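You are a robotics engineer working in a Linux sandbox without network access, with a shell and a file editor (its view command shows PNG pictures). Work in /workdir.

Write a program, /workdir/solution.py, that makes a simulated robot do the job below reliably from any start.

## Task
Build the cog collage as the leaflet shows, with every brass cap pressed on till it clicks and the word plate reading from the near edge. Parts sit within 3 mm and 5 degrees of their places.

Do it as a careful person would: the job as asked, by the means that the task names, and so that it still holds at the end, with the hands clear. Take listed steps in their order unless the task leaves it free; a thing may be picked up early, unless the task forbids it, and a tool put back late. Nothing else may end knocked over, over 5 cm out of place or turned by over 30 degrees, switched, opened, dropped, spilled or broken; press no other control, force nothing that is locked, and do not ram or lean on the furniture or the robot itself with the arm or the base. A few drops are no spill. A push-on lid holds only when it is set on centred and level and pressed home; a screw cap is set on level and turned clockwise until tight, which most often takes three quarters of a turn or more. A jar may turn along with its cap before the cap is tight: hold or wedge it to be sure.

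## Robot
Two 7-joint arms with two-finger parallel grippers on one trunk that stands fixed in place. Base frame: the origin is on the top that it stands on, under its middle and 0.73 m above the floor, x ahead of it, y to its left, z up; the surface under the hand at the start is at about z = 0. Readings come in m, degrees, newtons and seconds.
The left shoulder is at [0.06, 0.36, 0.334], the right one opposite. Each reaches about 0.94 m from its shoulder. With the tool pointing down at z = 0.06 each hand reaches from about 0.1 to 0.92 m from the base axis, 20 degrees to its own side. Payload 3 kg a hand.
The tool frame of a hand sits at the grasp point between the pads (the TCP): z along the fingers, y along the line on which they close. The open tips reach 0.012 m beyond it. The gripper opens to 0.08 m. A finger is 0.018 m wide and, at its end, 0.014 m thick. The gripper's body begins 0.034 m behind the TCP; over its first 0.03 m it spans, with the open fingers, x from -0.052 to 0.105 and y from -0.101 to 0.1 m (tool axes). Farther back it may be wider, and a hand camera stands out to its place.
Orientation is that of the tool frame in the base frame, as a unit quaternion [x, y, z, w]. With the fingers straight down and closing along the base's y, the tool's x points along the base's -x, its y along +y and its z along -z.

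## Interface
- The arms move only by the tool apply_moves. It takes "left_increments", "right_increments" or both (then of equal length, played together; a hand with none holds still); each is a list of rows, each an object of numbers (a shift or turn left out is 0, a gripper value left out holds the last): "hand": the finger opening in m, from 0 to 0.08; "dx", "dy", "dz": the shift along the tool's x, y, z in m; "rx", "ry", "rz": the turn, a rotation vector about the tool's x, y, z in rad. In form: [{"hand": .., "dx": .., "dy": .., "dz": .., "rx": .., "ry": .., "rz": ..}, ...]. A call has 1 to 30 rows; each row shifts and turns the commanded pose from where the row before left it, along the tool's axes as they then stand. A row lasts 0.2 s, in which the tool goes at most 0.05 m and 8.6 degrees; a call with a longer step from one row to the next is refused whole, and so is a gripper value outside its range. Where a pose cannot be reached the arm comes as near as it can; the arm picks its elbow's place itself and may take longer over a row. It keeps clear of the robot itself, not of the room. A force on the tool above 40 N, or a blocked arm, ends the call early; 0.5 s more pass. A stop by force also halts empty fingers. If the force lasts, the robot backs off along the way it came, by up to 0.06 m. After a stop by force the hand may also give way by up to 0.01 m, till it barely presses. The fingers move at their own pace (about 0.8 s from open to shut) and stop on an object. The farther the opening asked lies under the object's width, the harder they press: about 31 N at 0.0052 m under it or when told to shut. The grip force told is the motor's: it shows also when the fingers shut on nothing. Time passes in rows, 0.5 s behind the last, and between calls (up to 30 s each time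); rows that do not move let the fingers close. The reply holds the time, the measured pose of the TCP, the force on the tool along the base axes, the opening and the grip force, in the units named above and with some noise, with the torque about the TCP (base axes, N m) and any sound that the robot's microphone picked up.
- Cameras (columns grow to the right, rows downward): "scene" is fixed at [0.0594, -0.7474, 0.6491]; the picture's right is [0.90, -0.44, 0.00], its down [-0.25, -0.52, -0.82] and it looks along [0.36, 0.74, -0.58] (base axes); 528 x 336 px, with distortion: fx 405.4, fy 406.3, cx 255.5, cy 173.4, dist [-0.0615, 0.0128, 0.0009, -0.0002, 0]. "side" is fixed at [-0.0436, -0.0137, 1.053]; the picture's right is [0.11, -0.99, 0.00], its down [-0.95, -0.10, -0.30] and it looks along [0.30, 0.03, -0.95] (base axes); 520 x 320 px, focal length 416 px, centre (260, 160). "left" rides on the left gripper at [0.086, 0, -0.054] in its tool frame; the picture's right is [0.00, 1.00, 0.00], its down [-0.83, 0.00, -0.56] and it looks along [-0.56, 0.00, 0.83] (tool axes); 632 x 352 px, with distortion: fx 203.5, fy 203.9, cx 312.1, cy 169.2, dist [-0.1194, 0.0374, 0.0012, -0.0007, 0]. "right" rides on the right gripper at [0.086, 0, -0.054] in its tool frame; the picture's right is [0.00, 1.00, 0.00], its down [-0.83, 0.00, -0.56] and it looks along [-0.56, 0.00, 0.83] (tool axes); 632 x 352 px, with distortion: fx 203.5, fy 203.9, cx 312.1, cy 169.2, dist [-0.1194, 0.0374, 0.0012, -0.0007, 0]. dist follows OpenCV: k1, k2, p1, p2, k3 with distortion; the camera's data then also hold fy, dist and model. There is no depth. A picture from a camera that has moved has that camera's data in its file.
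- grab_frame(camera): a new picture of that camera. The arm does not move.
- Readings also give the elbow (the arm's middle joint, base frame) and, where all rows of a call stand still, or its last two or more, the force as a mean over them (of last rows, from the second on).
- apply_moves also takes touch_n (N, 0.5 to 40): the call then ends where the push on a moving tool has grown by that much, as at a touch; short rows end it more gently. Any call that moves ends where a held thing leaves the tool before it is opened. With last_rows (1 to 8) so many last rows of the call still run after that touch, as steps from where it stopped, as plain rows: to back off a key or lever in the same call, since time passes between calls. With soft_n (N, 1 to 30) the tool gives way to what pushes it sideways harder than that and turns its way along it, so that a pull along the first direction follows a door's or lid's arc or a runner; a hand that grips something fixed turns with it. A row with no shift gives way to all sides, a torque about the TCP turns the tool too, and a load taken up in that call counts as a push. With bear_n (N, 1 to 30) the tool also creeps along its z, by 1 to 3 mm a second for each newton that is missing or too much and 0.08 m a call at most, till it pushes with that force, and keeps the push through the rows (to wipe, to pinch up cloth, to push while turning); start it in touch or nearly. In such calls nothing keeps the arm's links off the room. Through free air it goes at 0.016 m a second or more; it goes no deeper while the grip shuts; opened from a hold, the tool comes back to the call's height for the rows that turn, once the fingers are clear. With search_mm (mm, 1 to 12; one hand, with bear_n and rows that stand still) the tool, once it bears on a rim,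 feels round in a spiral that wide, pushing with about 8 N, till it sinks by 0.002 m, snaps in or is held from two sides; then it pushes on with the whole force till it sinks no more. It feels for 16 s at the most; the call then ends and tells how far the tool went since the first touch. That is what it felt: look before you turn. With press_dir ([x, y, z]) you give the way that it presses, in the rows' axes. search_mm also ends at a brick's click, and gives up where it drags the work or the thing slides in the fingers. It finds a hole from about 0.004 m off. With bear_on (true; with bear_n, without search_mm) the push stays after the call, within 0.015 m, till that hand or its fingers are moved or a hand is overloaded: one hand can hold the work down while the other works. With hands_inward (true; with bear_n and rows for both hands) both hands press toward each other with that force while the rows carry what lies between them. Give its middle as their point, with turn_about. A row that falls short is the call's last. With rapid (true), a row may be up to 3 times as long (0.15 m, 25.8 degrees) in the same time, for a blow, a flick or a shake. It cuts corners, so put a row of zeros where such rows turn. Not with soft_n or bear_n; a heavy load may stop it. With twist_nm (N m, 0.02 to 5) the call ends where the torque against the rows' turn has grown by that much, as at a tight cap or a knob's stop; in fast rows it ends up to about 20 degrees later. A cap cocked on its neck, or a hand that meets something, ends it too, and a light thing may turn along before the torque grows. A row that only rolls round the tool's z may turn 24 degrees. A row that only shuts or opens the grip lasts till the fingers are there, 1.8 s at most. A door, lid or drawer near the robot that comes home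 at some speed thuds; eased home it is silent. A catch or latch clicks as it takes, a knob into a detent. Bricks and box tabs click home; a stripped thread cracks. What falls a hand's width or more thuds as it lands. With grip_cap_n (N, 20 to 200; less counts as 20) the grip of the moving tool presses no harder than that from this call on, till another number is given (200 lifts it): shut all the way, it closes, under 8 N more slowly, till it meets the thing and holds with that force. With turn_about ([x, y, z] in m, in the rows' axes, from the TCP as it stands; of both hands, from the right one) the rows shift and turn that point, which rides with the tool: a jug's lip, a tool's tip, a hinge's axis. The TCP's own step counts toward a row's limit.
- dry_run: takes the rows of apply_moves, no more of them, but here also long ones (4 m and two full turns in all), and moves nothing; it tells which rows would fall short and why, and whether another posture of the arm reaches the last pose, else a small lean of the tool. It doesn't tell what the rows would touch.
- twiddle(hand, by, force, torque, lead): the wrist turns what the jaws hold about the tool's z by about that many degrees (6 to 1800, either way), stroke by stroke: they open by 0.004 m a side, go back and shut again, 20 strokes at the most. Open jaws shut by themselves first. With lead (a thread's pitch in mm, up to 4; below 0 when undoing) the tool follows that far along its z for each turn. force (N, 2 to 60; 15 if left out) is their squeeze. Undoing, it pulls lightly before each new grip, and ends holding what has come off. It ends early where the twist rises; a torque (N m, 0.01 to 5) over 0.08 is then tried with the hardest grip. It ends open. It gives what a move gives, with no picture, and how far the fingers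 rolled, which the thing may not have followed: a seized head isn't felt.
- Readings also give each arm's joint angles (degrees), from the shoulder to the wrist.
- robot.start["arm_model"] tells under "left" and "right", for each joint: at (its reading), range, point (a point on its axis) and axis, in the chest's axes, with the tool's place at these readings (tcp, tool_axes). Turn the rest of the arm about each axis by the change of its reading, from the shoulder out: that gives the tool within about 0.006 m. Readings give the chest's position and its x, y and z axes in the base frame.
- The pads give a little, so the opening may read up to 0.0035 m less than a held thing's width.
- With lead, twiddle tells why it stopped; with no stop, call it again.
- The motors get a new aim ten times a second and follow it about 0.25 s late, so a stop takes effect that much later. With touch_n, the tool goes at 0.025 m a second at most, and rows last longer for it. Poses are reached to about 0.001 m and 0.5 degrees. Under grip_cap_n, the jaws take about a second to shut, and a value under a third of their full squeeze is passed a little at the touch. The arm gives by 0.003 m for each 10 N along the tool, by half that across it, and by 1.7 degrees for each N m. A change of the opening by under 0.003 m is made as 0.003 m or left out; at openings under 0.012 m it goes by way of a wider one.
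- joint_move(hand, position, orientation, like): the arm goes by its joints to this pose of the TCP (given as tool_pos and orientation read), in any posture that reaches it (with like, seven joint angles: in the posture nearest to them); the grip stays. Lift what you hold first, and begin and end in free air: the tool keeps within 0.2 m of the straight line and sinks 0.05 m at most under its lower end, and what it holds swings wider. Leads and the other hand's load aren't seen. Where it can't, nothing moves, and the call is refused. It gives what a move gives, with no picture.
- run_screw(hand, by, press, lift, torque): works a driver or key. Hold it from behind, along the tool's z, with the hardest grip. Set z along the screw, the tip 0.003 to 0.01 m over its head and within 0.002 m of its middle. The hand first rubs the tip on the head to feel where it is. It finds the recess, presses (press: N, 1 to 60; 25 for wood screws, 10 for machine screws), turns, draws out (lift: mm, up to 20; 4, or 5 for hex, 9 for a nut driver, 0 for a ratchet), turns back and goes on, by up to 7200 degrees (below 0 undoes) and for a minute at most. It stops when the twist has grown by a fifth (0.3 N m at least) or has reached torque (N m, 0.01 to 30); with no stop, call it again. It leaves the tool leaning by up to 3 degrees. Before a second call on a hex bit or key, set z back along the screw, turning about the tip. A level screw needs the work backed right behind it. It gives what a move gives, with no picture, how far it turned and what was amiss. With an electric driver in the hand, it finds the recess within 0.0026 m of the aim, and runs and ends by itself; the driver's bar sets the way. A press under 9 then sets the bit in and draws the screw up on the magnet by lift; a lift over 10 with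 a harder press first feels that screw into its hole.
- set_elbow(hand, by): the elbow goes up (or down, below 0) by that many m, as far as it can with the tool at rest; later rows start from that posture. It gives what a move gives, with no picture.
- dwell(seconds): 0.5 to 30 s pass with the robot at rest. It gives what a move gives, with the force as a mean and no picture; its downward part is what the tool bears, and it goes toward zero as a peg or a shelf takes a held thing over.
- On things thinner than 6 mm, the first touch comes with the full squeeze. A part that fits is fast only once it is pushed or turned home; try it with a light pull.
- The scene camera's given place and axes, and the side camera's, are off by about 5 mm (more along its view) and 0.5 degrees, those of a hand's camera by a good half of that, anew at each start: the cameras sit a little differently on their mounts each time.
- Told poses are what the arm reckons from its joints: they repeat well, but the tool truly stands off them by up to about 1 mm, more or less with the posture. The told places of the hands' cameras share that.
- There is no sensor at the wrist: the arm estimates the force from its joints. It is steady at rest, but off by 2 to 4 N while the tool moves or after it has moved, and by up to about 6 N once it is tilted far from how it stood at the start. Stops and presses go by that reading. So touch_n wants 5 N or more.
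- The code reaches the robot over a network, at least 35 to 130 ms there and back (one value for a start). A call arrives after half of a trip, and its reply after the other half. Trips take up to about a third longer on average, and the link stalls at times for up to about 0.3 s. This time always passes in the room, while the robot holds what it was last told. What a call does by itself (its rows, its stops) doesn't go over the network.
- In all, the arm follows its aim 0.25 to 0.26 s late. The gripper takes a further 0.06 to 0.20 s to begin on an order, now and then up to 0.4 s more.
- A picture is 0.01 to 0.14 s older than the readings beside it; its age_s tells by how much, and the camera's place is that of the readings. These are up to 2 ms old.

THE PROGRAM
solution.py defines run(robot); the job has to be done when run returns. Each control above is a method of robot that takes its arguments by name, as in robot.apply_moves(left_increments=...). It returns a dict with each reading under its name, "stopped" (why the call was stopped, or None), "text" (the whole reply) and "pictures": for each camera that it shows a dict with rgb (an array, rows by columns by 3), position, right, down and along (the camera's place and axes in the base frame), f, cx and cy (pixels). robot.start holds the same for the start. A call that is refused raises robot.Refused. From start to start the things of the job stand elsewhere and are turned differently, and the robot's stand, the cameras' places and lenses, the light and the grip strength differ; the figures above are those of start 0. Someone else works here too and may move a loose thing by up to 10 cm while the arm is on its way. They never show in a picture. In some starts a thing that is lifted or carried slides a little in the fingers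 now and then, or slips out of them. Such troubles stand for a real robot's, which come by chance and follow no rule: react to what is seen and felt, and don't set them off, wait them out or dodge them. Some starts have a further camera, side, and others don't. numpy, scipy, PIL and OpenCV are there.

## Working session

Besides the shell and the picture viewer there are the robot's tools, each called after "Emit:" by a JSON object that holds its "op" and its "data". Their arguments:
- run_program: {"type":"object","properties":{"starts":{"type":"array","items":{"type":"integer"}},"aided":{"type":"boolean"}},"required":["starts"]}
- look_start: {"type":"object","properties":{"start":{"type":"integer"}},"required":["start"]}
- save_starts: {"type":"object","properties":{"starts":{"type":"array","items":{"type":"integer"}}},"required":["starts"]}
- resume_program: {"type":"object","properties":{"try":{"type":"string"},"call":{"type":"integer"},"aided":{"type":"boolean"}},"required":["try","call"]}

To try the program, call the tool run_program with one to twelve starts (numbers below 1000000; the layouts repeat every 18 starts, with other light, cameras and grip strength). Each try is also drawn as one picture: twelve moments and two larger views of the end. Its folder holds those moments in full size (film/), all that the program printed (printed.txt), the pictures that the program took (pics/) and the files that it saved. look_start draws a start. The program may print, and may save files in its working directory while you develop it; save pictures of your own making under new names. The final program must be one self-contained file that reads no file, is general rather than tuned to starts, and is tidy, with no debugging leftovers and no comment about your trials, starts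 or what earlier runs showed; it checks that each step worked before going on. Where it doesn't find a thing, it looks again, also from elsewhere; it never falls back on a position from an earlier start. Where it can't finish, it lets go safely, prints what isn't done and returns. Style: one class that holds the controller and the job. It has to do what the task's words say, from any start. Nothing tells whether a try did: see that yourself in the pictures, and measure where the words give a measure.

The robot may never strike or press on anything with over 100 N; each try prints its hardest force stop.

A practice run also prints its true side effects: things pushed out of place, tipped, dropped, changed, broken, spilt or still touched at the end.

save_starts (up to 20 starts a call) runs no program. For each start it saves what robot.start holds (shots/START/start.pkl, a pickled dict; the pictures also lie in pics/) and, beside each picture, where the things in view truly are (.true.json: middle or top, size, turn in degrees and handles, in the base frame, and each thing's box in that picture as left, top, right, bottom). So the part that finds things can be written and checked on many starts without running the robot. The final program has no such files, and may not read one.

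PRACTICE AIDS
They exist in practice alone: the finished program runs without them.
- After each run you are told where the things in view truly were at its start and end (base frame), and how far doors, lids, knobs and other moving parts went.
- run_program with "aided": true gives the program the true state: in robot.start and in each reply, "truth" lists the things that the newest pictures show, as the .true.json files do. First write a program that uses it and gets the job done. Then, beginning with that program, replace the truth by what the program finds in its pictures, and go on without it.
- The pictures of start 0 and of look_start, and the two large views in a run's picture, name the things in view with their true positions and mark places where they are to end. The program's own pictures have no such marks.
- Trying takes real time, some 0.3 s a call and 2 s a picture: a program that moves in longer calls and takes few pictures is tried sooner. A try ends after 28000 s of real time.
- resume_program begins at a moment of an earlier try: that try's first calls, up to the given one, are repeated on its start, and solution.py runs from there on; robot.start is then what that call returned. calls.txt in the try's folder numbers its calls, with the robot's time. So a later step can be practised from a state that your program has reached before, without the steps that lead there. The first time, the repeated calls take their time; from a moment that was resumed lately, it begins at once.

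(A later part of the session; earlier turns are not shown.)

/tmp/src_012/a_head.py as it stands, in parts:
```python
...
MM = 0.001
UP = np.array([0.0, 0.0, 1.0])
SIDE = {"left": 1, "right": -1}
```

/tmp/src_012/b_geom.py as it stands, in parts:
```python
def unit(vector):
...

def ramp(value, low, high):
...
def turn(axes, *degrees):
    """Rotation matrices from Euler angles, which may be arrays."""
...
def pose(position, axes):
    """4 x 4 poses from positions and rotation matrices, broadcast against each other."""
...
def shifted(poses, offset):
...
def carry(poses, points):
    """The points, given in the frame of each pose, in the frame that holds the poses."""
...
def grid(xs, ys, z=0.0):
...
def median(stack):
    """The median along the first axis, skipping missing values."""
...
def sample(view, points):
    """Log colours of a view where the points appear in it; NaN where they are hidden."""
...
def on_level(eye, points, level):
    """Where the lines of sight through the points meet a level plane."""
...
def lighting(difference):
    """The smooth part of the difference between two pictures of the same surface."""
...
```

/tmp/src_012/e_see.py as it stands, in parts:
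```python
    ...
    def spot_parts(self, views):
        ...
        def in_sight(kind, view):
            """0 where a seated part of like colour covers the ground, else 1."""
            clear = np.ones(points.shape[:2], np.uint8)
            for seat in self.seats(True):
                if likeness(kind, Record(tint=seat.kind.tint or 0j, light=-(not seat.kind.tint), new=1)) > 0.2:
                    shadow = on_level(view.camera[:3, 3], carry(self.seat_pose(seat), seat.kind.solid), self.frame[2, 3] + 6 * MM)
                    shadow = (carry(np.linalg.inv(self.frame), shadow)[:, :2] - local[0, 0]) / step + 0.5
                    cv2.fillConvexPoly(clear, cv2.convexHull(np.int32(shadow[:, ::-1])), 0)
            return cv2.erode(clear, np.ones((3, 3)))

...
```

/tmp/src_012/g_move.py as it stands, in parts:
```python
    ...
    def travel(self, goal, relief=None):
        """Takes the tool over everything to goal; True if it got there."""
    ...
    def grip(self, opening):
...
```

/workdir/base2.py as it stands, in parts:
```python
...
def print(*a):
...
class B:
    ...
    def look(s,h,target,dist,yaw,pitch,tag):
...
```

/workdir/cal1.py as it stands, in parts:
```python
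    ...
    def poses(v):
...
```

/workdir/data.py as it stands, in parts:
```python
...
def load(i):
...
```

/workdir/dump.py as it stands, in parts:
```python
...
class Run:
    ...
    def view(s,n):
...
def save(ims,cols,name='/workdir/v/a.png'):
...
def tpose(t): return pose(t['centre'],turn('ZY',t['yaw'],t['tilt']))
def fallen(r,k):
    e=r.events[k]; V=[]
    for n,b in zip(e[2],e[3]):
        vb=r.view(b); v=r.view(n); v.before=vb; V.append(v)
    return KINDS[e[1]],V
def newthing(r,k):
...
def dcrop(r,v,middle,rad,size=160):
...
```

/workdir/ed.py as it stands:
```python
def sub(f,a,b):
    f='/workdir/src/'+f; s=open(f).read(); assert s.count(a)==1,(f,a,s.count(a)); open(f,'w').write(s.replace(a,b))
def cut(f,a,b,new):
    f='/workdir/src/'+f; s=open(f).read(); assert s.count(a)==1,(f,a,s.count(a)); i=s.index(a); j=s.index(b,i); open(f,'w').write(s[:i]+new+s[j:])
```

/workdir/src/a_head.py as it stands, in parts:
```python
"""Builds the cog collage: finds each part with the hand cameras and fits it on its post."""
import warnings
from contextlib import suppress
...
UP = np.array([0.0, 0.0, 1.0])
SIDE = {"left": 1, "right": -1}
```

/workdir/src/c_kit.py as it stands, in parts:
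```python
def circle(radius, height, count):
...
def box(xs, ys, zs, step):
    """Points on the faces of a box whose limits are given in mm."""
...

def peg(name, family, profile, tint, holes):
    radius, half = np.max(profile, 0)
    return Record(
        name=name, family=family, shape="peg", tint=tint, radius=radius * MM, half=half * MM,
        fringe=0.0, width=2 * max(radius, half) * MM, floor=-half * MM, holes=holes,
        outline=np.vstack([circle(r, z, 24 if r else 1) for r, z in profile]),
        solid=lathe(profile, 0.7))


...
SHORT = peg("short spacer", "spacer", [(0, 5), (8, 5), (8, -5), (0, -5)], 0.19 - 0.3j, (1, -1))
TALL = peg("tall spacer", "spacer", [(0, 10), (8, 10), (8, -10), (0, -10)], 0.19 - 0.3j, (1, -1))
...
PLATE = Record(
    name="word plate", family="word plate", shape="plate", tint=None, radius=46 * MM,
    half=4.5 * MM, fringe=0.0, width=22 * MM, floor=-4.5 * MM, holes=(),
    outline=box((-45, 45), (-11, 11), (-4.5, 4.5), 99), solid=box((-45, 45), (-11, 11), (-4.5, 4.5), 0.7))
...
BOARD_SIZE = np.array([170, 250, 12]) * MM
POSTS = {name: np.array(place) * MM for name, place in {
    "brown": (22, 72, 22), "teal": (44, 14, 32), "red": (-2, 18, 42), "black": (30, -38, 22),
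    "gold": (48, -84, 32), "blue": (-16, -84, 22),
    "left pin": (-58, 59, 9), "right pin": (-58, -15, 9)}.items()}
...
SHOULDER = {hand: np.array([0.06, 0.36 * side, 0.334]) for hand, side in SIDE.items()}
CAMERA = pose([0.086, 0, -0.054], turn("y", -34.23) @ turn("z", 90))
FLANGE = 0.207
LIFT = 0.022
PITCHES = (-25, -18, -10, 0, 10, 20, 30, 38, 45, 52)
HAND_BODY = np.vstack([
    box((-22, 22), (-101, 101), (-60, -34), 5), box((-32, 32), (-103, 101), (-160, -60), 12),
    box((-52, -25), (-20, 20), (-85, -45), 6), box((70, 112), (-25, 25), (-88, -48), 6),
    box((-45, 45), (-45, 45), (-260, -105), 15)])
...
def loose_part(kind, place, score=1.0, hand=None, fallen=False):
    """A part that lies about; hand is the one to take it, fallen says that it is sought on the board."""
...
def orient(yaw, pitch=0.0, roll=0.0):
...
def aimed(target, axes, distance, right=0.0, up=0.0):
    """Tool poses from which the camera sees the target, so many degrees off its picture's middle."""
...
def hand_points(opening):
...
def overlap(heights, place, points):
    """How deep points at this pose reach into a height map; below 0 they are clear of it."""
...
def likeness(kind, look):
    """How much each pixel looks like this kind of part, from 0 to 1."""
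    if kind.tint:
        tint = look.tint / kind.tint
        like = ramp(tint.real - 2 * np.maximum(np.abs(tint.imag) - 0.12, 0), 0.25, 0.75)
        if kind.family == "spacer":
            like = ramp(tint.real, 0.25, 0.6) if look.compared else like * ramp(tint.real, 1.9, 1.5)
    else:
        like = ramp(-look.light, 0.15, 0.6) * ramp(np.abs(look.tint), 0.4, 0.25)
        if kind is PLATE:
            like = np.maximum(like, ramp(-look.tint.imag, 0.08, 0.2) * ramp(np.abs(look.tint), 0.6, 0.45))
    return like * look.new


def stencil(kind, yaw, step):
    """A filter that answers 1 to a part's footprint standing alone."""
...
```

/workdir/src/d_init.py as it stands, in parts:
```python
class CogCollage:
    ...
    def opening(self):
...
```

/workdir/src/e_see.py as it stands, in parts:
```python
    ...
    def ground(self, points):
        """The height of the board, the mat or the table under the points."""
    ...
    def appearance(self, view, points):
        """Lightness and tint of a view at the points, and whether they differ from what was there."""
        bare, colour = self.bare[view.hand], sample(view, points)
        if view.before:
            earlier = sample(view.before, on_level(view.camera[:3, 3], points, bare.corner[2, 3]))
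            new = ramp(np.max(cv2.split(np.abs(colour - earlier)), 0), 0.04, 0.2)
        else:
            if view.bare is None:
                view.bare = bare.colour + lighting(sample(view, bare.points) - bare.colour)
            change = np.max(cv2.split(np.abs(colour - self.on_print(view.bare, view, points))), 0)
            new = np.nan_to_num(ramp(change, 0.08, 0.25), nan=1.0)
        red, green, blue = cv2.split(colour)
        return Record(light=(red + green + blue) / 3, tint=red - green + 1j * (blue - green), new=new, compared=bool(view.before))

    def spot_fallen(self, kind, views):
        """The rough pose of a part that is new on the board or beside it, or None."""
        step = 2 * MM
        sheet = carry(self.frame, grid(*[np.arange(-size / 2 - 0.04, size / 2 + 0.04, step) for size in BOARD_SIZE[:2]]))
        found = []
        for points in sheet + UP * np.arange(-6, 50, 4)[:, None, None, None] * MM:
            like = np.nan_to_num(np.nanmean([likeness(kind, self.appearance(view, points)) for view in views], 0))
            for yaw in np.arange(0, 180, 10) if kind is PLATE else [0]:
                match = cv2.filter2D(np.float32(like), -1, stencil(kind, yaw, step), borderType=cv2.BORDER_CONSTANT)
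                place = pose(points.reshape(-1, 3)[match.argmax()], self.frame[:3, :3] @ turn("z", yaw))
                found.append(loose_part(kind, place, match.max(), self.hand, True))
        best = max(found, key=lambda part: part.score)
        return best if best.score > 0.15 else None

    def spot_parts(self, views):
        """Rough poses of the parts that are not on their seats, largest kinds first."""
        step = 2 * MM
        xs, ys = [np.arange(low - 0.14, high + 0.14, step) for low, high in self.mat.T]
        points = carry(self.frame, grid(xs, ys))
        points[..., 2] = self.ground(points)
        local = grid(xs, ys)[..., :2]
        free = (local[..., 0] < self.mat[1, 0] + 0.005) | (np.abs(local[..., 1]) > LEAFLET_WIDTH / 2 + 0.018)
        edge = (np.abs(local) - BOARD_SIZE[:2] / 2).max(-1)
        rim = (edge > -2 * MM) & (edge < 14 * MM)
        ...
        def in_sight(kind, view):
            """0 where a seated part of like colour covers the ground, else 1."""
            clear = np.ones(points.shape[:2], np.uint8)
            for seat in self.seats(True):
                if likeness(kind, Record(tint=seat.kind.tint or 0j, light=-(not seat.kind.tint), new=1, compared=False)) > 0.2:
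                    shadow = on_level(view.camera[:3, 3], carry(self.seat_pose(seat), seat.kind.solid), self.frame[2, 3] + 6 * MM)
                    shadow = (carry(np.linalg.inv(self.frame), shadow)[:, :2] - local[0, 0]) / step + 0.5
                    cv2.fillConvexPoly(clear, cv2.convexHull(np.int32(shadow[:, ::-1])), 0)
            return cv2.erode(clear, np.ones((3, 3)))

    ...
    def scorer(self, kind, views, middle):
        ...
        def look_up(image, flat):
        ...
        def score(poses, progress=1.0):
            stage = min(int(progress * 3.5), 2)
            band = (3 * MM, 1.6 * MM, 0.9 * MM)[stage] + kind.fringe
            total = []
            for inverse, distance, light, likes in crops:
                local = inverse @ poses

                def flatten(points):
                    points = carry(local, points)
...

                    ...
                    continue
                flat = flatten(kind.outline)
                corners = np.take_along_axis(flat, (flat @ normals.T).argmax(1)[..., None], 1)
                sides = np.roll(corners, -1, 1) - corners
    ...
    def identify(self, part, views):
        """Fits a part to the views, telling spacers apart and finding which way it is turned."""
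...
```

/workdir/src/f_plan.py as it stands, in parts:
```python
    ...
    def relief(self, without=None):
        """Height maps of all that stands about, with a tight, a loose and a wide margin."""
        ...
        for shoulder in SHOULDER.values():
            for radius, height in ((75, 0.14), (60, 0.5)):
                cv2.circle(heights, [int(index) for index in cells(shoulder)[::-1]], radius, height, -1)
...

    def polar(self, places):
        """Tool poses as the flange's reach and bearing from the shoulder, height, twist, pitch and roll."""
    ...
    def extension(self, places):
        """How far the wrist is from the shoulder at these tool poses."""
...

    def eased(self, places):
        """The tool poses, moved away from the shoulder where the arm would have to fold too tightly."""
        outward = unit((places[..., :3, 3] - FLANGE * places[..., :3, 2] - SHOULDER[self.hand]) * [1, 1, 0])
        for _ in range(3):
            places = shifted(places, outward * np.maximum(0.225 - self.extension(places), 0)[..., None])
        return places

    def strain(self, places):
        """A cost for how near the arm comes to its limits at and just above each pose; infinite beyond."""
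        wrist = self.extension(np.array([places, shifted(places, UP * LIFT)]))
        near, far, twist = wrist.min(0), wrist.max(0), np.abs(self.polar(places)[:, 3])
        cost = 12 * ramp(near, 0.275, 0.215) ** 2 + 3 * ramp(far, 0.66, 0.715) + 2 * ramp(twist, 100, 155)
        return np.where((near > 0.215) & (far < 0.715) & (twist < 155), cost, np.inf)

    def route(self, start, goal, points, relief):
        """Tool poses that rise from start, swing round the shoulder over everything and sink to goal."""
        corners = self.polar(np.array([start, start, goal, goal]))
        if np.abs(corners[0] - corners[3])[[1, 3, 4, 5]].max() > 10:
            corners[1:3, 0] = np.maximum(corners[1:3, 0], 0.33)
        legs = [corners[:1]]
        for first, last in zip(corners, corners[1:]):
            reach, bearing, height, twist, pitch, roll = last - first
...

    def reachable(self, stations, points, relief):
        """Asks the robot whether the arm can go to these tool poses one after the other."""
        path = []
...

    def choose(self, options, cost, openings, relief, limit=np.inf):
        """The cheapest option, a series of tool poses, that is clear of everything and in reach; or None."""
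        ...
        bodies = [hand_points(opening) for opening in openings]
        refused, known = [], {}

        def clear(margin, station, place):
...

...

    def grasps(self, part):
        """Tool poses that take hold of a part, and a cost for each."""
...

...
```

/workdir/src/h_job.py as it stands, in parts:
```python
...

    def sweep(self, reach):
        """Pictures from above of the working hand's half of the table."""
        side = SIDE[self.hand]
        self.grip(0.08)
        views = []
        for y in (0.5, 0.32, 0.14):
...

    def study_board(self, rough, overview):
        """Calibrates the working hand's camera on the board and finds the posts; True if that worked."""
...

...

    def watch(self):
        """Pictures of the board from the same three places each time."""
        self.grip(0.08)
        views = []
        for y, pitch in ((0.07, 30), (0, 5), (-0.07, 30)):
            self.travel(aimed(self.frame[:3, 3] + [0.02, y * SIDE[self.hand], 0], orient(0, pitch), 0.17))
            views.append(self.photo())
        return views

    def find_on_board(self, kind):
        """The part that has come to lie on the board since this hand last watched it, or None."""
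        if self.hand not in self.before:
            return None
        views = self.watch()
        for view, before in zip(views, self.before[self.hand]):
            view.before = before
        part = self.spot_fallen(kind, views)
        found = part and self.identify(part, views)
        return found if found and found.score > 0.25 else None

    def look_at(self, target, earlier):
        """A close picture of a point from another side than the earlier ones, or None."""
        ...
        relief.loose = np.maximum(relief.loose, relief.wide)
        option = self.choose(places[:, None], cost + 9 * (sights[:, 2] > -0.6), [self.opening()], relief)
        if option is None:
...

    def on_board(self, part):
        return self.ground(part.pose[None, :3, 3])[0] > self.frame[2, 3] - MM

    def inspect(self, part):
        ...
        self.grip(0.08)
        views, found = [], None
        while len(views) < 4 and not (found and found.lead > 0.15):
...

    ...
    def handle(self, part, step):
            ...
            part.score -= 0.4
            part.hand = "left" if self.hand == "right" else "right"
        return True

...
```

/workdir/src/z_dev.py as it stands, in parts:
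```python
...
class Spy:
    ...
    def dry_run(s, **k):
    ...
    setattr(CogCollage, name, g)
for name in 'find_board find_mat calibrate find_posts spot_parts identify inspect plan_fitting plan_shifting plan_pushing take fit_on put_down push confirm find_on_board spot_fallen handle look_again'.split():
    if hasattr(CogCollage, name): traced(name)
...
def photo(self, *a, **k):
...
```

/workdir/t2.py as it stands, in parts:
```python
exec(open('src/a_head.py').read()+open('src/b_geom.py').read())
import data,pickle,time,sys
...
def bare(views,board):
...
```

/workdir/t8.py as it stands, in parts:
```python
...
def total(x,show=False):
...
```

```bash
cd /workdir && cat > t17.py <<'E'
from dump import *
import pickle,re
D=pickle.load(open('runs/016_start5/dry.pkl','rb')); ds=np.linspace(178,100,27); obs=[]
for hand,b,dy,flip,p,t in D:
    if hand=='left' and flip and p>-35 or hand=='right' and (b>-10 or not flip): continue
    m=re.search(r'row ([\d, ]+) \(row (\d+): (.*?);',t)
    rows=[int(x) for x in m.group(1).split(',')]; first=31
    while first-1 in rows: first-=1
    obs.append((b,dy,flip,p,ds[first-5]-1.5))
def dmin(P,b,dy,flip,p,R):
    tool=orient(dy+flip,p); Q=(P@tool.T-7*MM*tool[:,2])*1e3
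    ok=np.abs(Q[:,1])<R
    return (np.sqrt(R*R-Q[ok,1]**2)-Q[ok,0]).max()
for cw,depth,bw in product((15,21,25),(16,23,28),(10,15,20)):
    cam=carry(CAMERA,box((-cw,cw),(-11,11),(-depth-2,-2),6))
    P=np.vstack([box((-22, 22), (-101, 101), (-60, -34), 5), box((-32, 32), (-103, 101), (-160, -60), 12),box((-52, -25), (-bw, bw), (-85, -45), 6),cam])
    e=np.array([dmin(P,*o[:4],101)-o[4] for o in obs]); f=np.array([o[2] for o in obs])>0
    print(cw,depth,bw,'cam %.1f %.1f  bump %.1f %.1f'%(e[~f].mean(),e[~f].std(),e[f].mean(),e[f].std()))
for o,x in zip(obs,e):
    if o[0]==-20: print(o[1:4],'%.0f'%x,end='; ')
E
OMP_NUM_THREADS=1 python t17.py | tail -30
```

```text
15 16 10 cam 2.6 2.6  bump 2.0 6.2
15 16 15 cam 2.6 2.6  bump 2.9 5.5
15 16 20 cam 2.6 2.6  bump 3.7 5.1
15 23 10 cam 2.6 2.6  bump 2.0 6.2
15 23 15 cam 2.6 2.6  bump 2.9 5.5
15 23 20 cam 2.6 2.6  bump 3.7 5.1
15 28 10 cam 2.6 2.6  bump 2.0 6.2
15 28 15 cam 2.6 2.6  bump 2.9 5.5
15 28 20 cam 2.6 2.6  bump 3.7 5.1
21 16 10 cam 4.9 3.5  bump 2.0 6.2
21 16 15 cam 4.9 3.5  bump 2.9 5.5
21 16 20 cam 4.9 3.5  bump 3.7 5.1
21 23 10 cam 4.9 3.5  bump 2.0 6.2
21 23 15 cam 4.9 3.5  bump 2.9 5.5
21 23 20 cam 4.9 3.5  bump 3.7 5.1
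21 28 10 cam 4.9 3.5  bump 2.0 6.2
21 28 15 cam 4.9 3.5  bump 2.9 5.5
21 28 20 cam 4.9 3.5  bump 3.7 5.1
25 16 10 cam 6.3 4.4  bump 2.0 6.2
25 16 15 cam 6.3 4.4  bump 2.9 5.5
25 16 20 cam 6.3 4.4  bump 3.7 5.1
25 23 10 cam 6.3 4.4  bump 2.0 6.2
25 23 15 cam 6.3 4.4  bump 2.9 5.5
25 23 20 cam 6.3 4.4  bump 3.7 5.1
25 28 10 cam 6.3 4.4  bump 2.0 6.2
25 28 15 cam 6.3 4.4  bump 2.9 5.5
25 28 20 cam 6.3 4.4  bump 3.7 5.1
(-45, 0, 38) 13; (-45, 0, 45) 10; (-45, 0, 49) 11; (-45, 0, 52) 9; (-45, 0, 56) 6; (-30, 0, 38) 9; (-30, 0, 45) 6; (-30, 0, 49) 5; (-30, 0, 52) 6; (-30, 0, 56) 4; (-15, 0, 38) 3; (-15, 0, 45) 2; (-15, 0, 49) 0; (-15, 0, 52) 0; (-15, 0, 56) 1; (0, 0, 38) 2; (0, 0, 45) 1; (0, 0, 49) -1; (0, 0, 52) -1; (0, 0, 56) 0; (15, 0, 38) 3; (15, 0, 45) 5; (15, 0, 49) 3; (15, 0, 52) 0; (15, 0, 56) 1; (30, 0, 38) 9; (30, 0, 45) 6; (30, 0, 49) 5; (30, 0, 52) 6; (30, 0, 56) 4; (45, 0, 38) 10; (45, 0, 45) 10; (45, 0, 49) 11; (45, 0, 52) 9; (45, 0, 56) 9; (-45, 180, -40) 4; (-30, 180, -40) -1; (-15, 180, -40) 0; (0, 180, -40) -0; (15, 180, -40) 0; (30, 180, -40) 2; (45, 180, -40) 13; (-45, 180, -15) 11; (-45, 180, -25) 9; (-45, 180, -32) 7; (-45, 180, -40) 7; (-30, 180, -15) 2; (-30, 180, -25) 1; (-30, 180, -32) 2; (-30, 180, -40) -1; (-15, 180, -15) 1; (-15, 180, -25) 1; (-15, 180, -32) -1; (-15, 180, -40) 0; (0, 180, -15) 0; (0, 180, -25) 1; (0, 180, -32) 1; (0, 180, -40) -0; (15, 180, -15) 1; (15, 180, -25) 1; (15, 180, -32) 2; (15, 180, -40) 0; (30, 180, -15) 2; (30, 180, -25) 1; (30, 180, -32) 2; (30, 180, -40) 2; (45, 180, -15) 18; (45, 180, -25) 15; (45, 180, -32) 13; (45, 180, -40) 13; 
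```

```bash
cd /workdir && cat > t18.py <<'E'
from dump import *
ims=[]
for name in sys.argv[1:]:
    r=Run(name); seen=[]
    for k,e in enumerate(r.events):
        if e[0]=='fallen' and 'spacer' in e[1]:
            if name=='013_start13' and 27<k<100: continue
            t=newthing(r,k)
            if t is None or any(np.allclose(t['centre'],c,atol=.003) for c in seen): continue
            seen.append(t['centre']); kind,V=fallen(r,k); print(name,k,t['name'],t['centre'],t['tilt'],e[2])
            ims+= [dcrop(r,v,np.array(t['centre']),0.025,150) for v in V]
save(ims,9)
E
OMP_NUM_THREADS=1 python t18.py 013_start5 013_start13
```

```text
013_start5 18 short cog spacer [0.386, -0.092, 0.028] 0 [61, 62, 63]
013_start5 26 tall cog spacer [0.32, -0.003, 0.031] 90 [85, 86, 87]
013_start5 36 short cog spacer [0.394, -0.096, 0.028] 0 [111, 112, 113]
013_start5 39 short cog spacer [0.354, 0.004, 0.028] 0 [117, 118, 119]
013_start13 17 short cog spacer [0.392, -0.082, 0.028] 0 [58, 59, 60]
013_start13 20 short cog spacer [0.358, -0.094, 0.028] 0 [64, 65, 66]
013_start13 23 short cog spacer [0.375, 0.012, 0.028] 180 [73, 74, 75]
```

View /workdir/v/a.png

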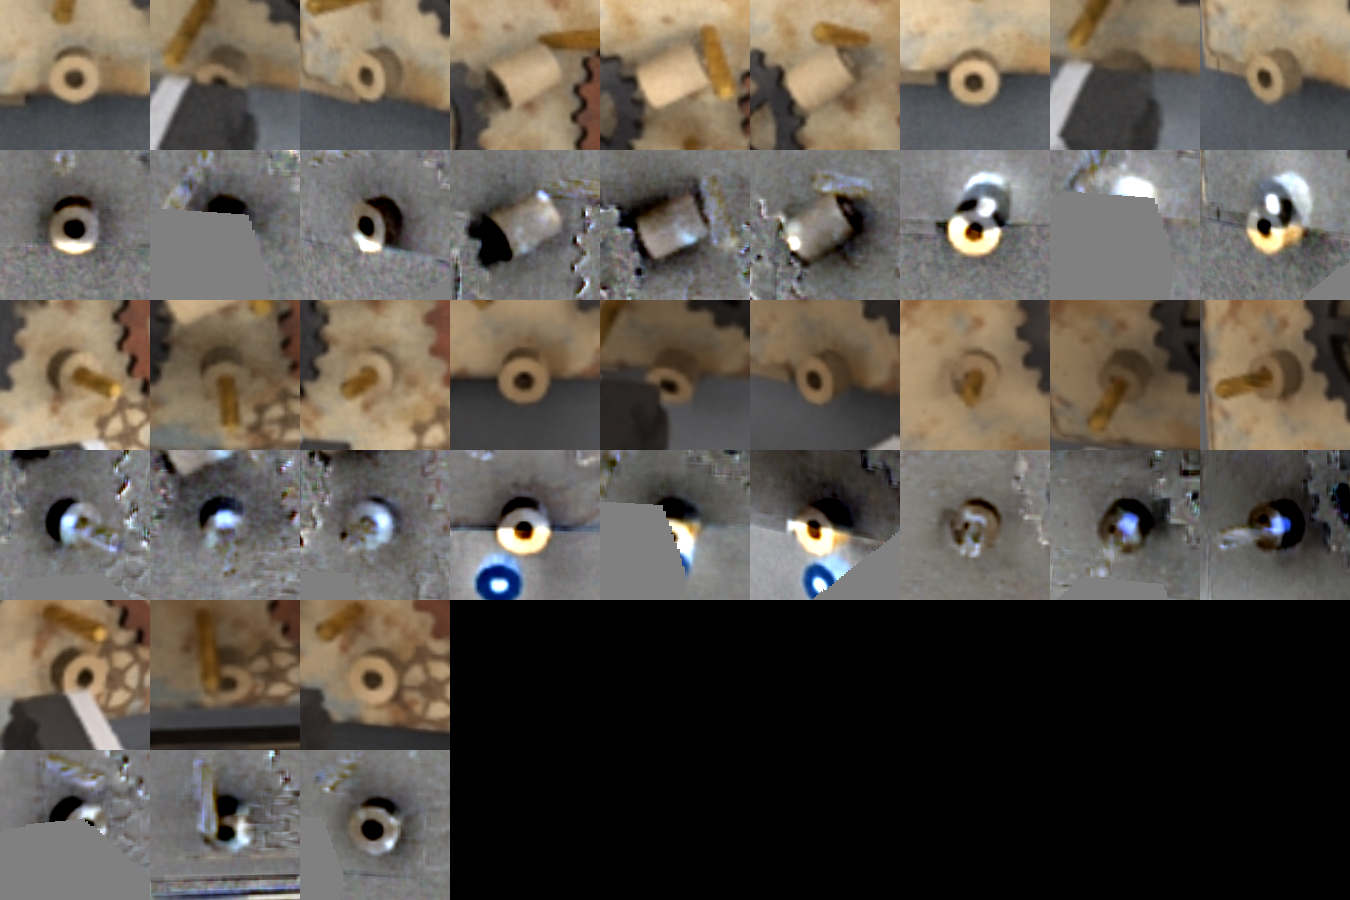

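```bash
cd /workdir && cat > t19.py <<'E'
from dump import *
for name in sys.argv[1:]:
    r=Run(name); acc={}
    for n,sh in enumerate(r.shots[18:140],18):
        if sh['held']: continue
        T=[t for t in sh['truth'] or [] if 'centre' in t and 'spacer' in t['name']]
        if not T: continue
        v=r.view(n)
        for t in T:
            c=np.array(t['centre']); d=np.linalg.norm(c-v.camera[:3,3])
            if d>0.2: continue
            h=10 if 'tall' in t['name'] else 5; P=tpose(t)
            if t['tilt']==180: P=pose(c,np.eye(3))
            onb=r.j.ground(c[None])[0]>0.02
            if onb and min(np.linalg.norm(carry(r.j.frame,p[None]*[1,1,0])[0,:2]-c[:2]) for p in POSTS.values())<0.004: continue
            sets={'end':(np.vstack([circle(5.5,h,16),circle(5.5,-h,16)]),np.repeat([[0,0,1],[0,0,-1]],16,0)),
                  'hole':(np.array([[0,0,h],[0,0,-h]])*MM,np.array([[0,0,1],[0,0,-1]])),
                  'side':(np.vstack([circle(8,z,24) for z in (-h/3,h/3)]),np.vstack([circle(1000,0,24)]*2))}
            for k,(p,nn) in sets.items():
                p=carry(P,p); nn=nn@P[:3,:3].T; f=-(unit(p-v.camera[:3,3])*nn).sum(1); col=sample(v,p[None])[0]
                for ff,nz,cc in zip(f,nn[:,2],col):
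                    if ff>0.4 and np.isfinite(cc[0]): acc.setdefault(('board' if onb else 'mat',k,round(nz*3)/3+0.0),[]).append([cc.mean(),cc[0]-cc[1],cc[2]-cc[1]])
    print(name, 'board',np.nanmedian(r.j.bare['left'].colour.reshape(-1,3),0).mean().round(2))
    for k in sorted(acc):
        a=np.array(acc[k])
        if len(a)>3: print('  %s %s %.1f'%k,len(a),np.median(a,0),(np.percentile(a,84,0)-np.percentile(a,16,0))/2)
E
OMP_NUM_THREADS=1 python t19.py 013_start5 013_start13 012_start26 012_start23 012_start32 011_start0 011_start7
```

```text
013_start5 board 0.21
  board end 0.0 32 [-0.16  0.2  -0.3 ] [0.14 0.04 0.05]
  board end 1.0 197 [ 0.32  0.2  -0.31] [0.08 0.01 0.02]
  board hole 1.0 12 [-0.9   0.25 -0.38] [0.37 0.04 0.09]
  board side -0.3 4 [-1.11  0.24 -0.36] [0.16 0.01 0.03]
  board side 0.0 81 [-0.61  0.24 -0.37] [0.2  0.02 0.04]
  board side 0.3 72 [ 0.18  0.18 -0.28] [0.14 0.01 0.02]
  board side 0.7 120 [ 0.34  0.19 -0.28] [0.1  0.01 0.01]
  board side 1.0 290 [ 0.34  0.18 -0.27] [0.09 0.01 0.01]
  mat end 1.0 224 [ 0.29  0.19 -0.3 ] [0.14 0.02 0.03]
  mat hole 1.0 14 [-1.35  0.29 -0.42] [0.47 0.07 0.09]
  mat side 0.0 158 [-0.66  0.19 -0.31] [0.33 0.03 0.04]
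  mat side 0.3 10 [-0.24  0.17 -0.29] [0.28 0.02 0.03]
  mat side 0.7 8 [ 0.19  0.18 -0.31] [0.06 0.02 0.03]
  mat side 1.0 22 [ 0.22  0.17 -0.27] [0.09 0.01 0.02]
013_start13 board 0.21
  board end 1.0 948 [ 0.13  0.2  -0.3 ] [0.22 0.04 0.1 ]
  board hole 1.0 57 [-0.8   0.38 -0.91] [0.31 0.09 0.36]
  board side 0.0 378 [-0.51  0.24 -0.39] [0.26 0.06 0.22]
  mat end 1.0 512 [ 0.32  0.18 -0.29] [0.17 0.03 0.04]
  mat hole 1.0 32 [-1.56  0.28 -0.44] [0.52 0.07 0.1 ]
  mat side 0.0 337 [-0.52  0.18 -0.3 ] [0.25 0.03 0.03]
012_start26 board 0.16
  board end 1.0 293 [ 0.2   0.18 -0.28] [0.13 0.02 0.02]
  board hole 1.0 18 [-1.5   0.3  -0.54] [0.35 0.05 0.15]
  board side 0.0 261 [-0.49  0.23 -0.36] [0.16 0.01 0.02]
  mat end 1.0 164 [ 0.2   0.19 -0.32] [0.17 0.02 0.03]
  mat hole 1.0 10 [-1.13  0.24 -0.4 ] [0.45 0.04 0.06]
  mat side 0.0 96 [-0.44  0.2  -0.32] [0.23 0.01 0.03]
012_start23 board 0.14
  mat end 0.0 32 [-0.56  0.09 -0.15] [0.22 0.06 0.12]
  mat end 1.0 208 [ 0.27  0.19 -0.3 ] [0.24 0.02 0.04]
  mat hole 1.0 13 [-1.77  0.27 -0.48] [0.43 0.07 0.08]
  mat side 0.0 163 [-0.77  0.19 -0.29] [0.34 0.02 0.04]
  mat side 0.3 12 [-0.14  0.18 -0.3 ] [0.27 0.02 0.02]
  mat side 0.7 6 [ 0.04  0.16 -0.29] [0.11 0.03 0.02]
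  mat side 1.0 26 [ 0.09  0.15 -0.27] [0.12 0.03 0.04]
012_start32 board 0.2
  mat end 1.0 192 [ 0.19  0.19 -0.32] [0.13 0.03 0.04]
  mat hole 1.0 12 [-1.14  0.26 -0.36] [0.51 0.11 0.05]
  mat side 0.0 150 [-0.49  0.19 -0.31] [0.21 0.03 0.04]
011_start0 board 0.21
  mat end 1.0 240 [ 0.15  0.2  -0.31] [0.23 0.02 0.04]
  mat hole 1.0 15 [-1.32  0.25 -0.38] [0.43 0.05 0.07]
  mat side 0.0 130 [-0.46  0.2  -0.3 ] [0.13 0.02 0.04]
011_start7 board 0.2
  mat end 1.0 176 [ 0.19  0.18 -0.31] [0.07 0.02 0.03]
  mat hole 1.0 11 [-0.93  0.23 -0.37] [0.69 0.11 0.15]
  mat side 0.0 120 [-0.44  0.19 -0.3 ] [0.26 0.02 0.04]
```

```bash
cd /workdir && cp -r src /tmp/src_013 && python - <<'E'
from ed import *
sub('c_kit.py','''def peg(name, family, profile, tint, holes):''','''def skin(radius, half):
    """Points on a spacer, their normals and whether they look into its hole."""
    ends = [(circle(r, end * half, count), end * UP, r < 3) for end in (1, -1) for r, count in ((1, 8), (5, 10), (6.8, 14))]
    sides = [(circle(radius, z, 20), circle(1000, 0, 20), False) for z in np.arange(1.25 - half, half, 2.5)]
    return [np.concatenate([np.broadcast_to(ring[field], (len(ring[0]), 3)) for ring in ends + sides]) for field in range(3)]


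def peg(name, family, profile, tint, holes):''')
sub('c_kit.py','''holes=holes,
''','''holes=holes, skin=skin(radius, half),
''')
sub('e_see.py','''                flat = flatten(kind.outline)
''','''                if kind.family == "spacer" and views[0].before and stage:
                    points, facing, hollow = kind.skin
                    shade = np.where(hollow[:, 0], -1.3, 0.25 - 0.8 * (1 - poses[:, 2, :3] @ facing.T) ** 2.5)
                    miss = np.abs(look_up(light, flatten(points)) - shade) / (0.3 - 0.3 * np.minimum(shade, 0))
                    evidence = look_up(likes[stage], flatten(points)) - ramp(miss, 0.3, 1.2)
                    weight = np.maximum(-local[:, 2, :3] @ facing.T - 0.15, 0)
                    total.append(np.nansum(evidence * weight, 1) / weight.sum(1))
                    continue
                flat = flatten(kind.outline)
''')
sub('c_kit.py','''like = ramp(tint.real, 0.25, 0.6) if look.compared else like * ramp(tint.real, 1.9, 1.5)''','''like = like * ramp(tint.real, 1.9, 1.5)''')
E
OMP_NUM_THREADS=1 python t15.py spacer 013_start5 013_start13
```

```text
18 short  spot 0.53 [ 5 -7 -4] id 0.47 [-1.   0.  -0.5] tilt 0/0 [0.5  0.31 0.61]
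26 tall   spot 0.51 [ -5 -12  -3] id 0.44 [ 0.  -1.3 -0.5] tilt 90/90 [0.42 0.43 0.47]
36 short  spot 0.64 [ 3 -1  4] id 0.42 [ 0.5 -0.3 -0.5] tilt 0/0 [0.7  0.   0.55]
39 short  spot 0.54 [  33 -105   -4] id 0.56 [  34.8 -102.   -15.3] tilt 38/0 [0.32 0.67 0.85]
41 PHANT  spot 0.34 [0 0 0] id -0.03 [ 25.1  14.2 -26. ] tilt 90/None [ 0.   -0.   -0.09]
45 PHANT  spot 0.37 [0 0 0] id 0.00 [ 59.3  29.9 -29. ] tilt 0/None [0. 0. 0.]
49 PHANT  spot 0.32 [0 0 0] id 0.02 [ 23.8  13.5 -22. ] tilt 90/None [0.   0.   0.07]
17 short  spot 0.50 [ 34 -25  25] id 0.10 [ 66.  -73.2 -12.2] tilt 0/0 [0.02 0.   0.28]
20 short  spot 0.46 [58 -1 37] id 0.08 [ 174.7 -172.6 -108.6] tilt 7/0 [0.   0.   0.39]
23 short  spot 0.48 [ -4   5 -11] id 0.36 [-0.4  0.9 -0.2] tilt 0/180 [0.28 0.26 0.53]
```

```bash
cd /workdir && python - <<'E'
from ed import *
cut('e_see.py','''    def spot_fallen''','''    def spot_parts''','''    def spot_fallen(self, kind, views):
        """The part that is new on the board or beside it since the views' earlier twins, or None."""
        step = 2 * MM
        sheet = carry(self.frame, grid(*[np.arange(-size / 2 - 0.04, size / 2 + 0.04, step) for size in BOARD_SIZE[:2]]))
        guesses = []
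        for points in sheet + UP * np.arange(-6, 50, 4)[:, None, None, None] * MM:
            like = np.nan_to_num([likeness(kind, self.appearance(view, points)) for view in views]).mean(0)
            for yaw in np.arange(0, 180, 10) if kind is PLATE else [0]:
                match = cv2.filter2D(np.float32(like), -1, stencil(kind, yaw, step), borderType=cv2.BORDER_CONSTANT)
                place = pose(points.reshape(-1, 3)[match.argmax()], self.frame[:3, :3] @ turn("z", yaw))
                guesses.append(loose_part(kind, place, match.max(), self.hand, True))
        for _ in range(3):
            guess = max(guesses, key=lambda part: part.score)
            if guess.score < 0.12:
                break
            found = self.identify(guess, views)
            if found.score > 0.25 and np.linalg.norm((found.pose - guess.pose)[:3, 3]) < 0.025:
                return found
            for other in guesses:
                other.score *= np.linalg.norm((other.pose - guess.pose)[:2, 3]) > 0.012
        return None

''')
cut('h_job.py','''        part = self.spot_fallen(kind, views)
''','''    def look_at''','''        return self.spot_fallen(kind, views)

''')
sub('e_see.py',''', new=new, compared=bool(view.before))''',''', new=new)''')
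sub('e_see.py',''', new=1, compared=False)''',''', new=1)''')
E
cat > t15.py <<'E'
from dump import *
def cases(names,want):
    for name in names:
        r=Run(name); seen=[]
        for k,e in enumerate(r.events):
            if e[0]=='fallen' and want in e[1]:
                if name=='013_start13' and 27<k<100 and want=='spacer': continue
                t=newthing(r,k)
                if t is None:
                    if len([s for s in seen if s is None])<3: seen.append(None); yield r,k,None
                    continue
                if any(c is not None and np.allclose(t['centre'],c,atol=.003) for c in seen): continue
                seen.append(t['centre']); yield r,k,t
for want in sys.argv[1].split(','):
  for r,k,t in cases(sys.argv[2:],want):
    kind,V=fallen(r,k)
    if t: kind={'short cog spacer':SHORT,'tall cog spacer':TALL}.get(t['name'],kind)
    f=r.j.spot_fallen(kind,V)
    if f is None: print(k,'none',t and (t['name'],t['centre'],t['tilt'])); continue
    c=np.array(t['centre']) if t else f.pose[:3,3]
    print(k,'%-6s'%(t['name'][:5] if t else 'PHANT'),c.round(3),'id %.2f'%f.score,((f.pose[:3,3]-c)*1e3).round(1),'tilt %.0f/%s'%(np.degrees(np.arccos(np.clip(f.pose[2,2],-1,1))),t and t['tilt']),f.each)
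E
OMP_NUM_THREADS=1 python t15.py spacer 013_start5 013_start13 & OMP_NUM_THREADS=1 python t15.py cap 013_start5 013_start13 > o1.txt; wait; cat o1.txt
```

```text
18 short  [ 0.39 -0.09  0.03] id 0.37 [ 2.5 -7.3 -9. ] tilt 85/0 [0.68 0.17 0.41]
26 tall   [ 0.32 -0.    0.03] id 0.44 [ 0.  -1.3 -0.5] tilt 90/90 [0.42 0.43 0.47]
36 short  [ 0.39 -0.1   0.03] id 0.35 [-62.2  94.6   0.4] tilt 65/0 [0.42 0.34 0.44]
39 short  [0.35 0.   0.03] id 0.56 [  35.1 -101.9  -15.6] tilt 38/0 [0.32 0.66 0.85]
41 none None
45 none None
49 none None
17 short  [ 0.39 -0.08  0.03] id 0.52 [ 0.3 -0.5 -0.2] tilt 0/0 [0.73 0.38 0.45]
20 short  [ 0.36 -0.09  0.03] id 0.39 [-32.1   8.2   1. ] tilt 42/0 [-0.26  0.81  0.77]
23 short  [0.38 0.01 0.03] id 0.36 [-0.4  0.9 -0.2] tilt 0/180 [0.28 0.26 0.53]
165 brass  [ 0.33 -0.12  0.03] id 0.48 [-0.2  1.4  4.5] tilt 51/180 [0.54 0.49 0.55]
170 none None
177 brass  [ 0.38 -0.16  0.02] id 0.59 [-0.4 -0.4 -0.5] tilt 0/0 [0.15 0.78 0.85]
181 brass  [ 0.41 -0.05  0.02] id 0.43 [-0.  -0.3 -0.5] tilt 0/0 [0.77 0.52 0.  ]
188 brass  [0.35 0.14 0.02] id 0.89 [ 0.7 -0.2 -0.3] tilt 178/180 [0.93 0.94 0.96]
195 brass  [0.34 0.08 0.04] id 0.48 [-0.4 -0.6  0.6] tilt 37/0 [0.71 0.39 0.48]
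106 brass  [ 0.33 -0.12  0.03] id 0.46 [-0.5 -0.2 -0.2] tilt 0/0 [0.42 0.45 0.51]
110 brass  [ 0.34 -0.16  0.02] id 0.78 [0.1 0.1 0.7] tilt 87/90 [0.84 0.8  0.87]
115 brass  [ 0.39 -0.17  0.02] id 0.56 [ 0.7 -0.8 -0.2] tilt 0/0 [0.   0.83 0.87]
120 brass  [0.34 0.04 0.04] id 0.55 [-0.6 -1.   7.2] tilt 44/180 [0.69 0.55 0.55]
128 brass  [0.33 0.04 0.04] id 0.54 [0.8 1.6 5.2] tilt 146/180 [0.48 0.52 0.77]
132 brass  [0.33 0.03 0.04] id 0.48 [0.8 2.1 4. ] tilt 152/180 [0.66 0.43 0.5 ]
```

```bash
cd /workdir && python - <<'E'
from ed import *
sub('e_see.py','views[0].before and stage:','views[0].before:')
E
OMP_NUM_THREADS=1 python t15.py spacer 013_start5 013_start13
```

```text
18 short  [ 0.39 -0.09  0.03] id 0.47 [ 0.  -0.5 -2.7] tilt 7/0 [0.52 0.32 0.73]
26 tall   [ 0.32 -0.    0.03] id 0.44 [ 0.1 -1.3 -0.5] tilt 90/90 [0.42 0.43 0.47]
36 short  [ 0.39 -0.1   0.03] id 0.43 [-72.7  85.5   1.3] tilt 77/0 [0.41 0.53 0.51]
39 short  [0.35 0.   0.03] id 0.56 [  34.6 -101.7  -15.1] tilt 38/0 [0.32 0.65 0.85]
41 none None
45 none None
49 none None
17 short  [ 0.39 -0.08  0.03] id 0.52 [ 0.3 -0.4 -0.2] tilt 0/0 [0.73 0.39 0.44]
20 short  [ 0.36 -0.09  0.03] id 0.39 [-31.8   8.2   0.7] tilt 43/0 [-0.26  0.81  0.77]
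23 short  [0.38 0.01 0.03] id 0.37 [ 0.1  1.1 -0.2] tilt 0/180 [0.28 0.28 0.55]
```

```bash
cd /workdir && cat > t20.py <<'E'
from dump import *
ims=[]
for a in sys.argv[1:]:
    name,k=a.split(':'); r=Run(name); kind,V=fallen(r,int(k))
    P=carry(r.j.frame,grid(np.arange(0.125,-0.125,-0.0009),np.arange(0.165,-0.165,-0.0009),0.005))
    for f in (lambda v:np.exp(sample(v,P))*110,lambda v:128+250*(sample(v,P)-sample(v.before,on_level(v.camera[:3,3],P,r.j.frame[2,3])))):
        ims+=[np.uint8(np.clip(np.nan_to_num(f(v)),0,255)) for v in V]
save(ims,3)
E
OMP_NUM_THREADS=1 python t20.py 013_start5:36 013_start13:20
```

```text
(no output)
```

View /workdir/v/a.png

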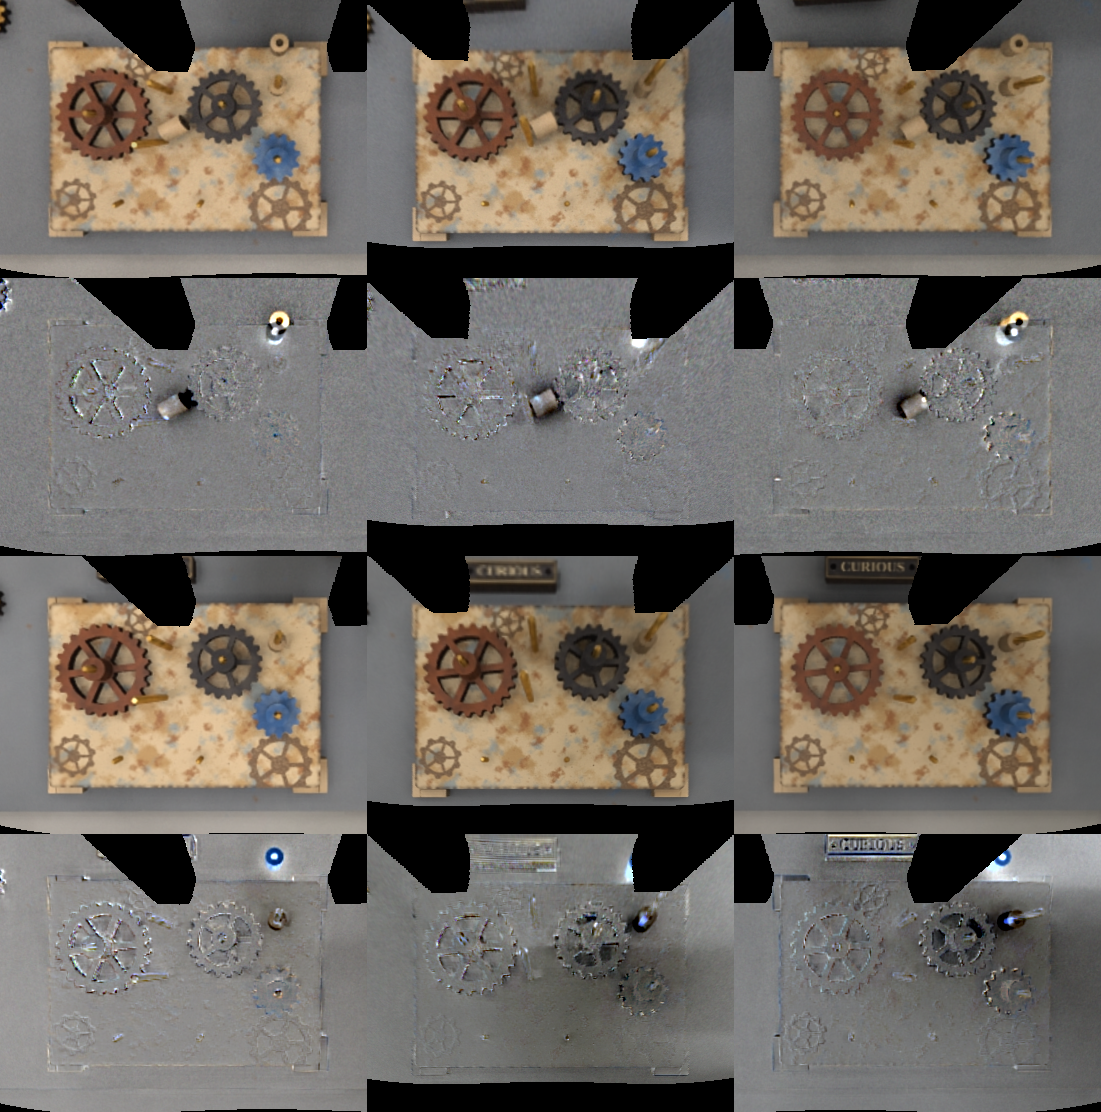

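```bash
cd /workdir && python - <<'E'
from ed import *
sub('c_kit.py','PITCHES = (-25, -18, -10, 0, 10, 20, 30, 38, 45, 52)','PILLAR = 0.097\nPITCHES = (-32, -29, -25, -18, -10, 0, 10, 20, 30, 38, 45, 49, 52, 55)')
sub('c_kit.py','box((-52, -25), (-20, 20), (-85, -45), 6), box((70, 112), (-25, 25), (-88, -48), 6),','box((-52, -25), (-16, 16), (-85, -45), 6), carry(CAMERA, box((-18, 18), (-11, 20), (-28, -1.5), 6)),')
sub('f_plan.py','((75, 0.14), (60, 0.5))','((round(PILLAR / MM), 0.15), (70, 0.5))')
cut('f_plan.py','''    def eased''','''    def route''','''    def eased(self, places):
        """The tool poses, moved away from a shoulder where the hand would graze it or the arm fold too tightly."""
        for _, (hand, shoulder) in product(range(3), SHOULDER.items()):
            outward = unit((places[..., :3, 3] - FLANGE * places[..., :3, 2] - shoulder) * [1, 1, 0])
            room = np.linalg.norm((carry(places, HAND_BODY[::5]) - shoulder)[..., :2], axis=-1).min(-1) - PILLAR - 0.012
            if hand == self.hand:
                room = np.minimum(room, self.extension(places) - 0.225)
            places = shifted(places, outward * np.maximum(-room, 0)[..., None])
        return places

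    def strain(self, places):
        """A cost for how near the arm comes to its limits at and just above each pose; infinite beyond."""
        wrist = self.extension(np.array([places, shifted(places, UP * LIFT)]))
        near, far, twist = wrist.min(0), wrist.max(0), np.abs(self.polar(places)[:, 3])
        flange = places[:, :2, 3] - FLANGE * places[:, :2, 2]
        apart = np.linalg.norm(flange - SHOULDER[OTHER[self.hand]][:2], axis=1)
        cost = 12 * ramp(near, 0.275, 0.215) ** 2 + 3 * ramp(far, 0.66, 0.715) + 2 * ramp(twist, 100, 155)
        cost += 6 * ramp(apart, 0.27, 0.19) ** 2
        return np.where((near > 0.215) & (far < 0.715) & (twist < 155) & (apart > 0.19), cost, np.inf)

''')
sub('a_head.py','SIDE = {"left": 1, "right": -1}\n','SIDE = {"left": 1, "right": -1}\nOTHER = {"left": "right", "right": "left"}\n')
sub('a_head.py','import warnings','import re\nimport warnings')
cut('f_plan.py','''    def reachable''','''    def choose''','''    def falls_short(self, stations, points, relief):
        """Asks the robot which of these tool poses in turn is the first that it can't get to; None if none."""
        path, share = [], 30 // len(stations)
        for start, goal in zip([self.aim[self.hand], *stations], stations):
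            route = self.route(start, goal, points, relief)
            path += [route[index] for index in np.linspace(0, len(route) - 1, share).round().astype(int)]
        try:
            answer = self.robot.dry_run(**{self.hand + "_increments": self.rows(path)})["text"]
        except self.robot.Refused:
            return len(stations) - 1
        row = re.search(r"fall short: row (\\d+)", answer)
        return row and (int(row[1]) - 1) // share

''')
cut('f_plan.py','''        refused, known = [], {}
''','''    def grasps''','''        allowed, known, refusals = np.ones(len(options), bool), {}, 0

        def clear(margin, station, place):
            key = margin, station, place.round(4).tobytes()
            if key not in known:
                known[key] = overlap((relief.loose, relief.tight)[margin], place, bodies[station]) < 0
            return known[key]

        for index in np.argsort(cost, None)[:np.isfinite(cost).sum()]:
            margin, which = divmod(index, len(options))
            if allowed[which] and all(clear(margin, *station) for station in enumerate(options[which])):
                station = self.falls_short(options[which], bodies[0], relief)
                if station is None:
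                    return options[which]
                change = np.abs(options[:, station] - options[which, station])
                allowed &= (change.max((1, 2)) > 0.04) | (change[:, :2, 3].max(1) > 3 * MM)
                refusals += 1
                if refusals == 40:
                    break
        return None

''')
cut('h_job.py','''    def sweep''','''    def study_board''','''    def view_from(self, place, relief=None):
        """Goes to a tool pose, opens the fingers there and takes a picture."""
        if not self.travel(place, relief):
            self.failed.append(place)
        if self.opening() < 0.078 and overlap(self.relief().loose, self.tool(self.hand), hand_points(0.08)) < 0:
            self.grip(0.08)
        return self.photo()

    def sweep(self, reach):
        """Pictures from above of the working hand's half of the table."""
        side = SIDE[self.hand]
        return [self.view_from(pose([reach + 0.02 * (y > 0.4), y * side, 0.3], orient(-90 * side, 34)))
                for y in (0.5, 0.32, 0.14)]

''')
cut('h_job.py','''    def watch''','''    def look_at''','''    def watch(self):
        """Pictures of the board from the same three places each time."""
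        return [self.view_from(aimed(self.frame[:3, 3] + [0, y * SIDE[self.hand], 0], orient(0, pitch), 0.18, up=14))
                for y, pitch in ((0.07, 30), (0, 2), (-0.07, 30))]

    def find_on_board(self, kind):
        """The part that has come to lie on the board since this hand last watched it, or None."""
        if self.hand not in self.before:
            return None
        views = self.watch()
        for view, before in zip(views, self.before[self.hand]):
            view.colour -= lighting(view.colour - before.colour)
            view.before = before
        return self.spot_fallen(kind, views)

''')
cut('h_job.py','''        option = self.choose(places[:, None]''','''    def on_board''','''        option = self.choose(places[:, None], cost + 9 * (sights[:, 2] > -0.6), [0.08], relief)
        return option if option is None else self.view_from(option[0], relief)

''')
sub('h_job.py','''        self.grip(0.08)
        views, found''','''        views, found''')
sub('h_job.py','''            part.hand = "left" if self.hand == "right" else "right"
''','''            part.hand, part.fallen = OTHER[self.hand], False
''')
sub('dump.py'.replace('dump.py','../dump.py'),'v=r.view(n); v.before=vb','v=r.view(n); v.colour-=lighting(v.colour-vb.colour); v.before=vb')
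sub('z_dev.py',"find_on_board spot_fallen","find_on_board spot_fallen")
E
grep -n "reachable" src/*.py; OMP_NUM_THREADS=1 python t15.py spacer 013_start5 013_start13 & OMP_NUM_THREADS=1 python t9.py 5 13 2 3 6 15 > o1.txt; wait; cat o1.txt
```

```text
18 short  [ 0.39 -0.09  0.03] id 0.43 [ 0.2 -0.7 -2.9] tilt 8/0 [0.4  0.33 0.71]
26 tall   [ 0.32 -0.    0.03] id 0.39 [-0.4 -1.2 -0.5] tilt 90/90 [0.36 0.36 0.44]
36 short  [ 0.39 -0.1   0.03] id 0.43 [ 0.3 -0.4 -0.5] tilt 0/0 [0.73 0.   0.55]
39 none ('short cog spacer', [0.354, 0.004, 0.028], 0)
41 none None
45 none None
49 none None
17 short  [ 0.39 -0.08  0.03] id 0.53 [ 0.3 -0.5 -0.2] tilt 0/0 [0.74 0.43 0.44]
20 none ('short cog spacer', [0.358, -0.094, 0.028], 0)
23 short  [0.38 0.01 0.03] id 0.35 [-0.2  1.3 -0.2] tilt 0/180 [0.27 0.29 0.49]
start 5   none l capP(172.0 376.0 7.0|yaw4 tilt0) s1.0
  shift r capP(172.0 376.0 7.0|yaw4 tilt0) s1.0 [T(180.2 376.0 22.3|180 -32 0) T(360.1 -221.1 33.8|120 -32 0)] P(356.0 -214.0 18.4|yaw-56 tilt0)
  41s
start 13   26s
start 2   16s
start 3   19s
start 6   14s
start 15   27s
```

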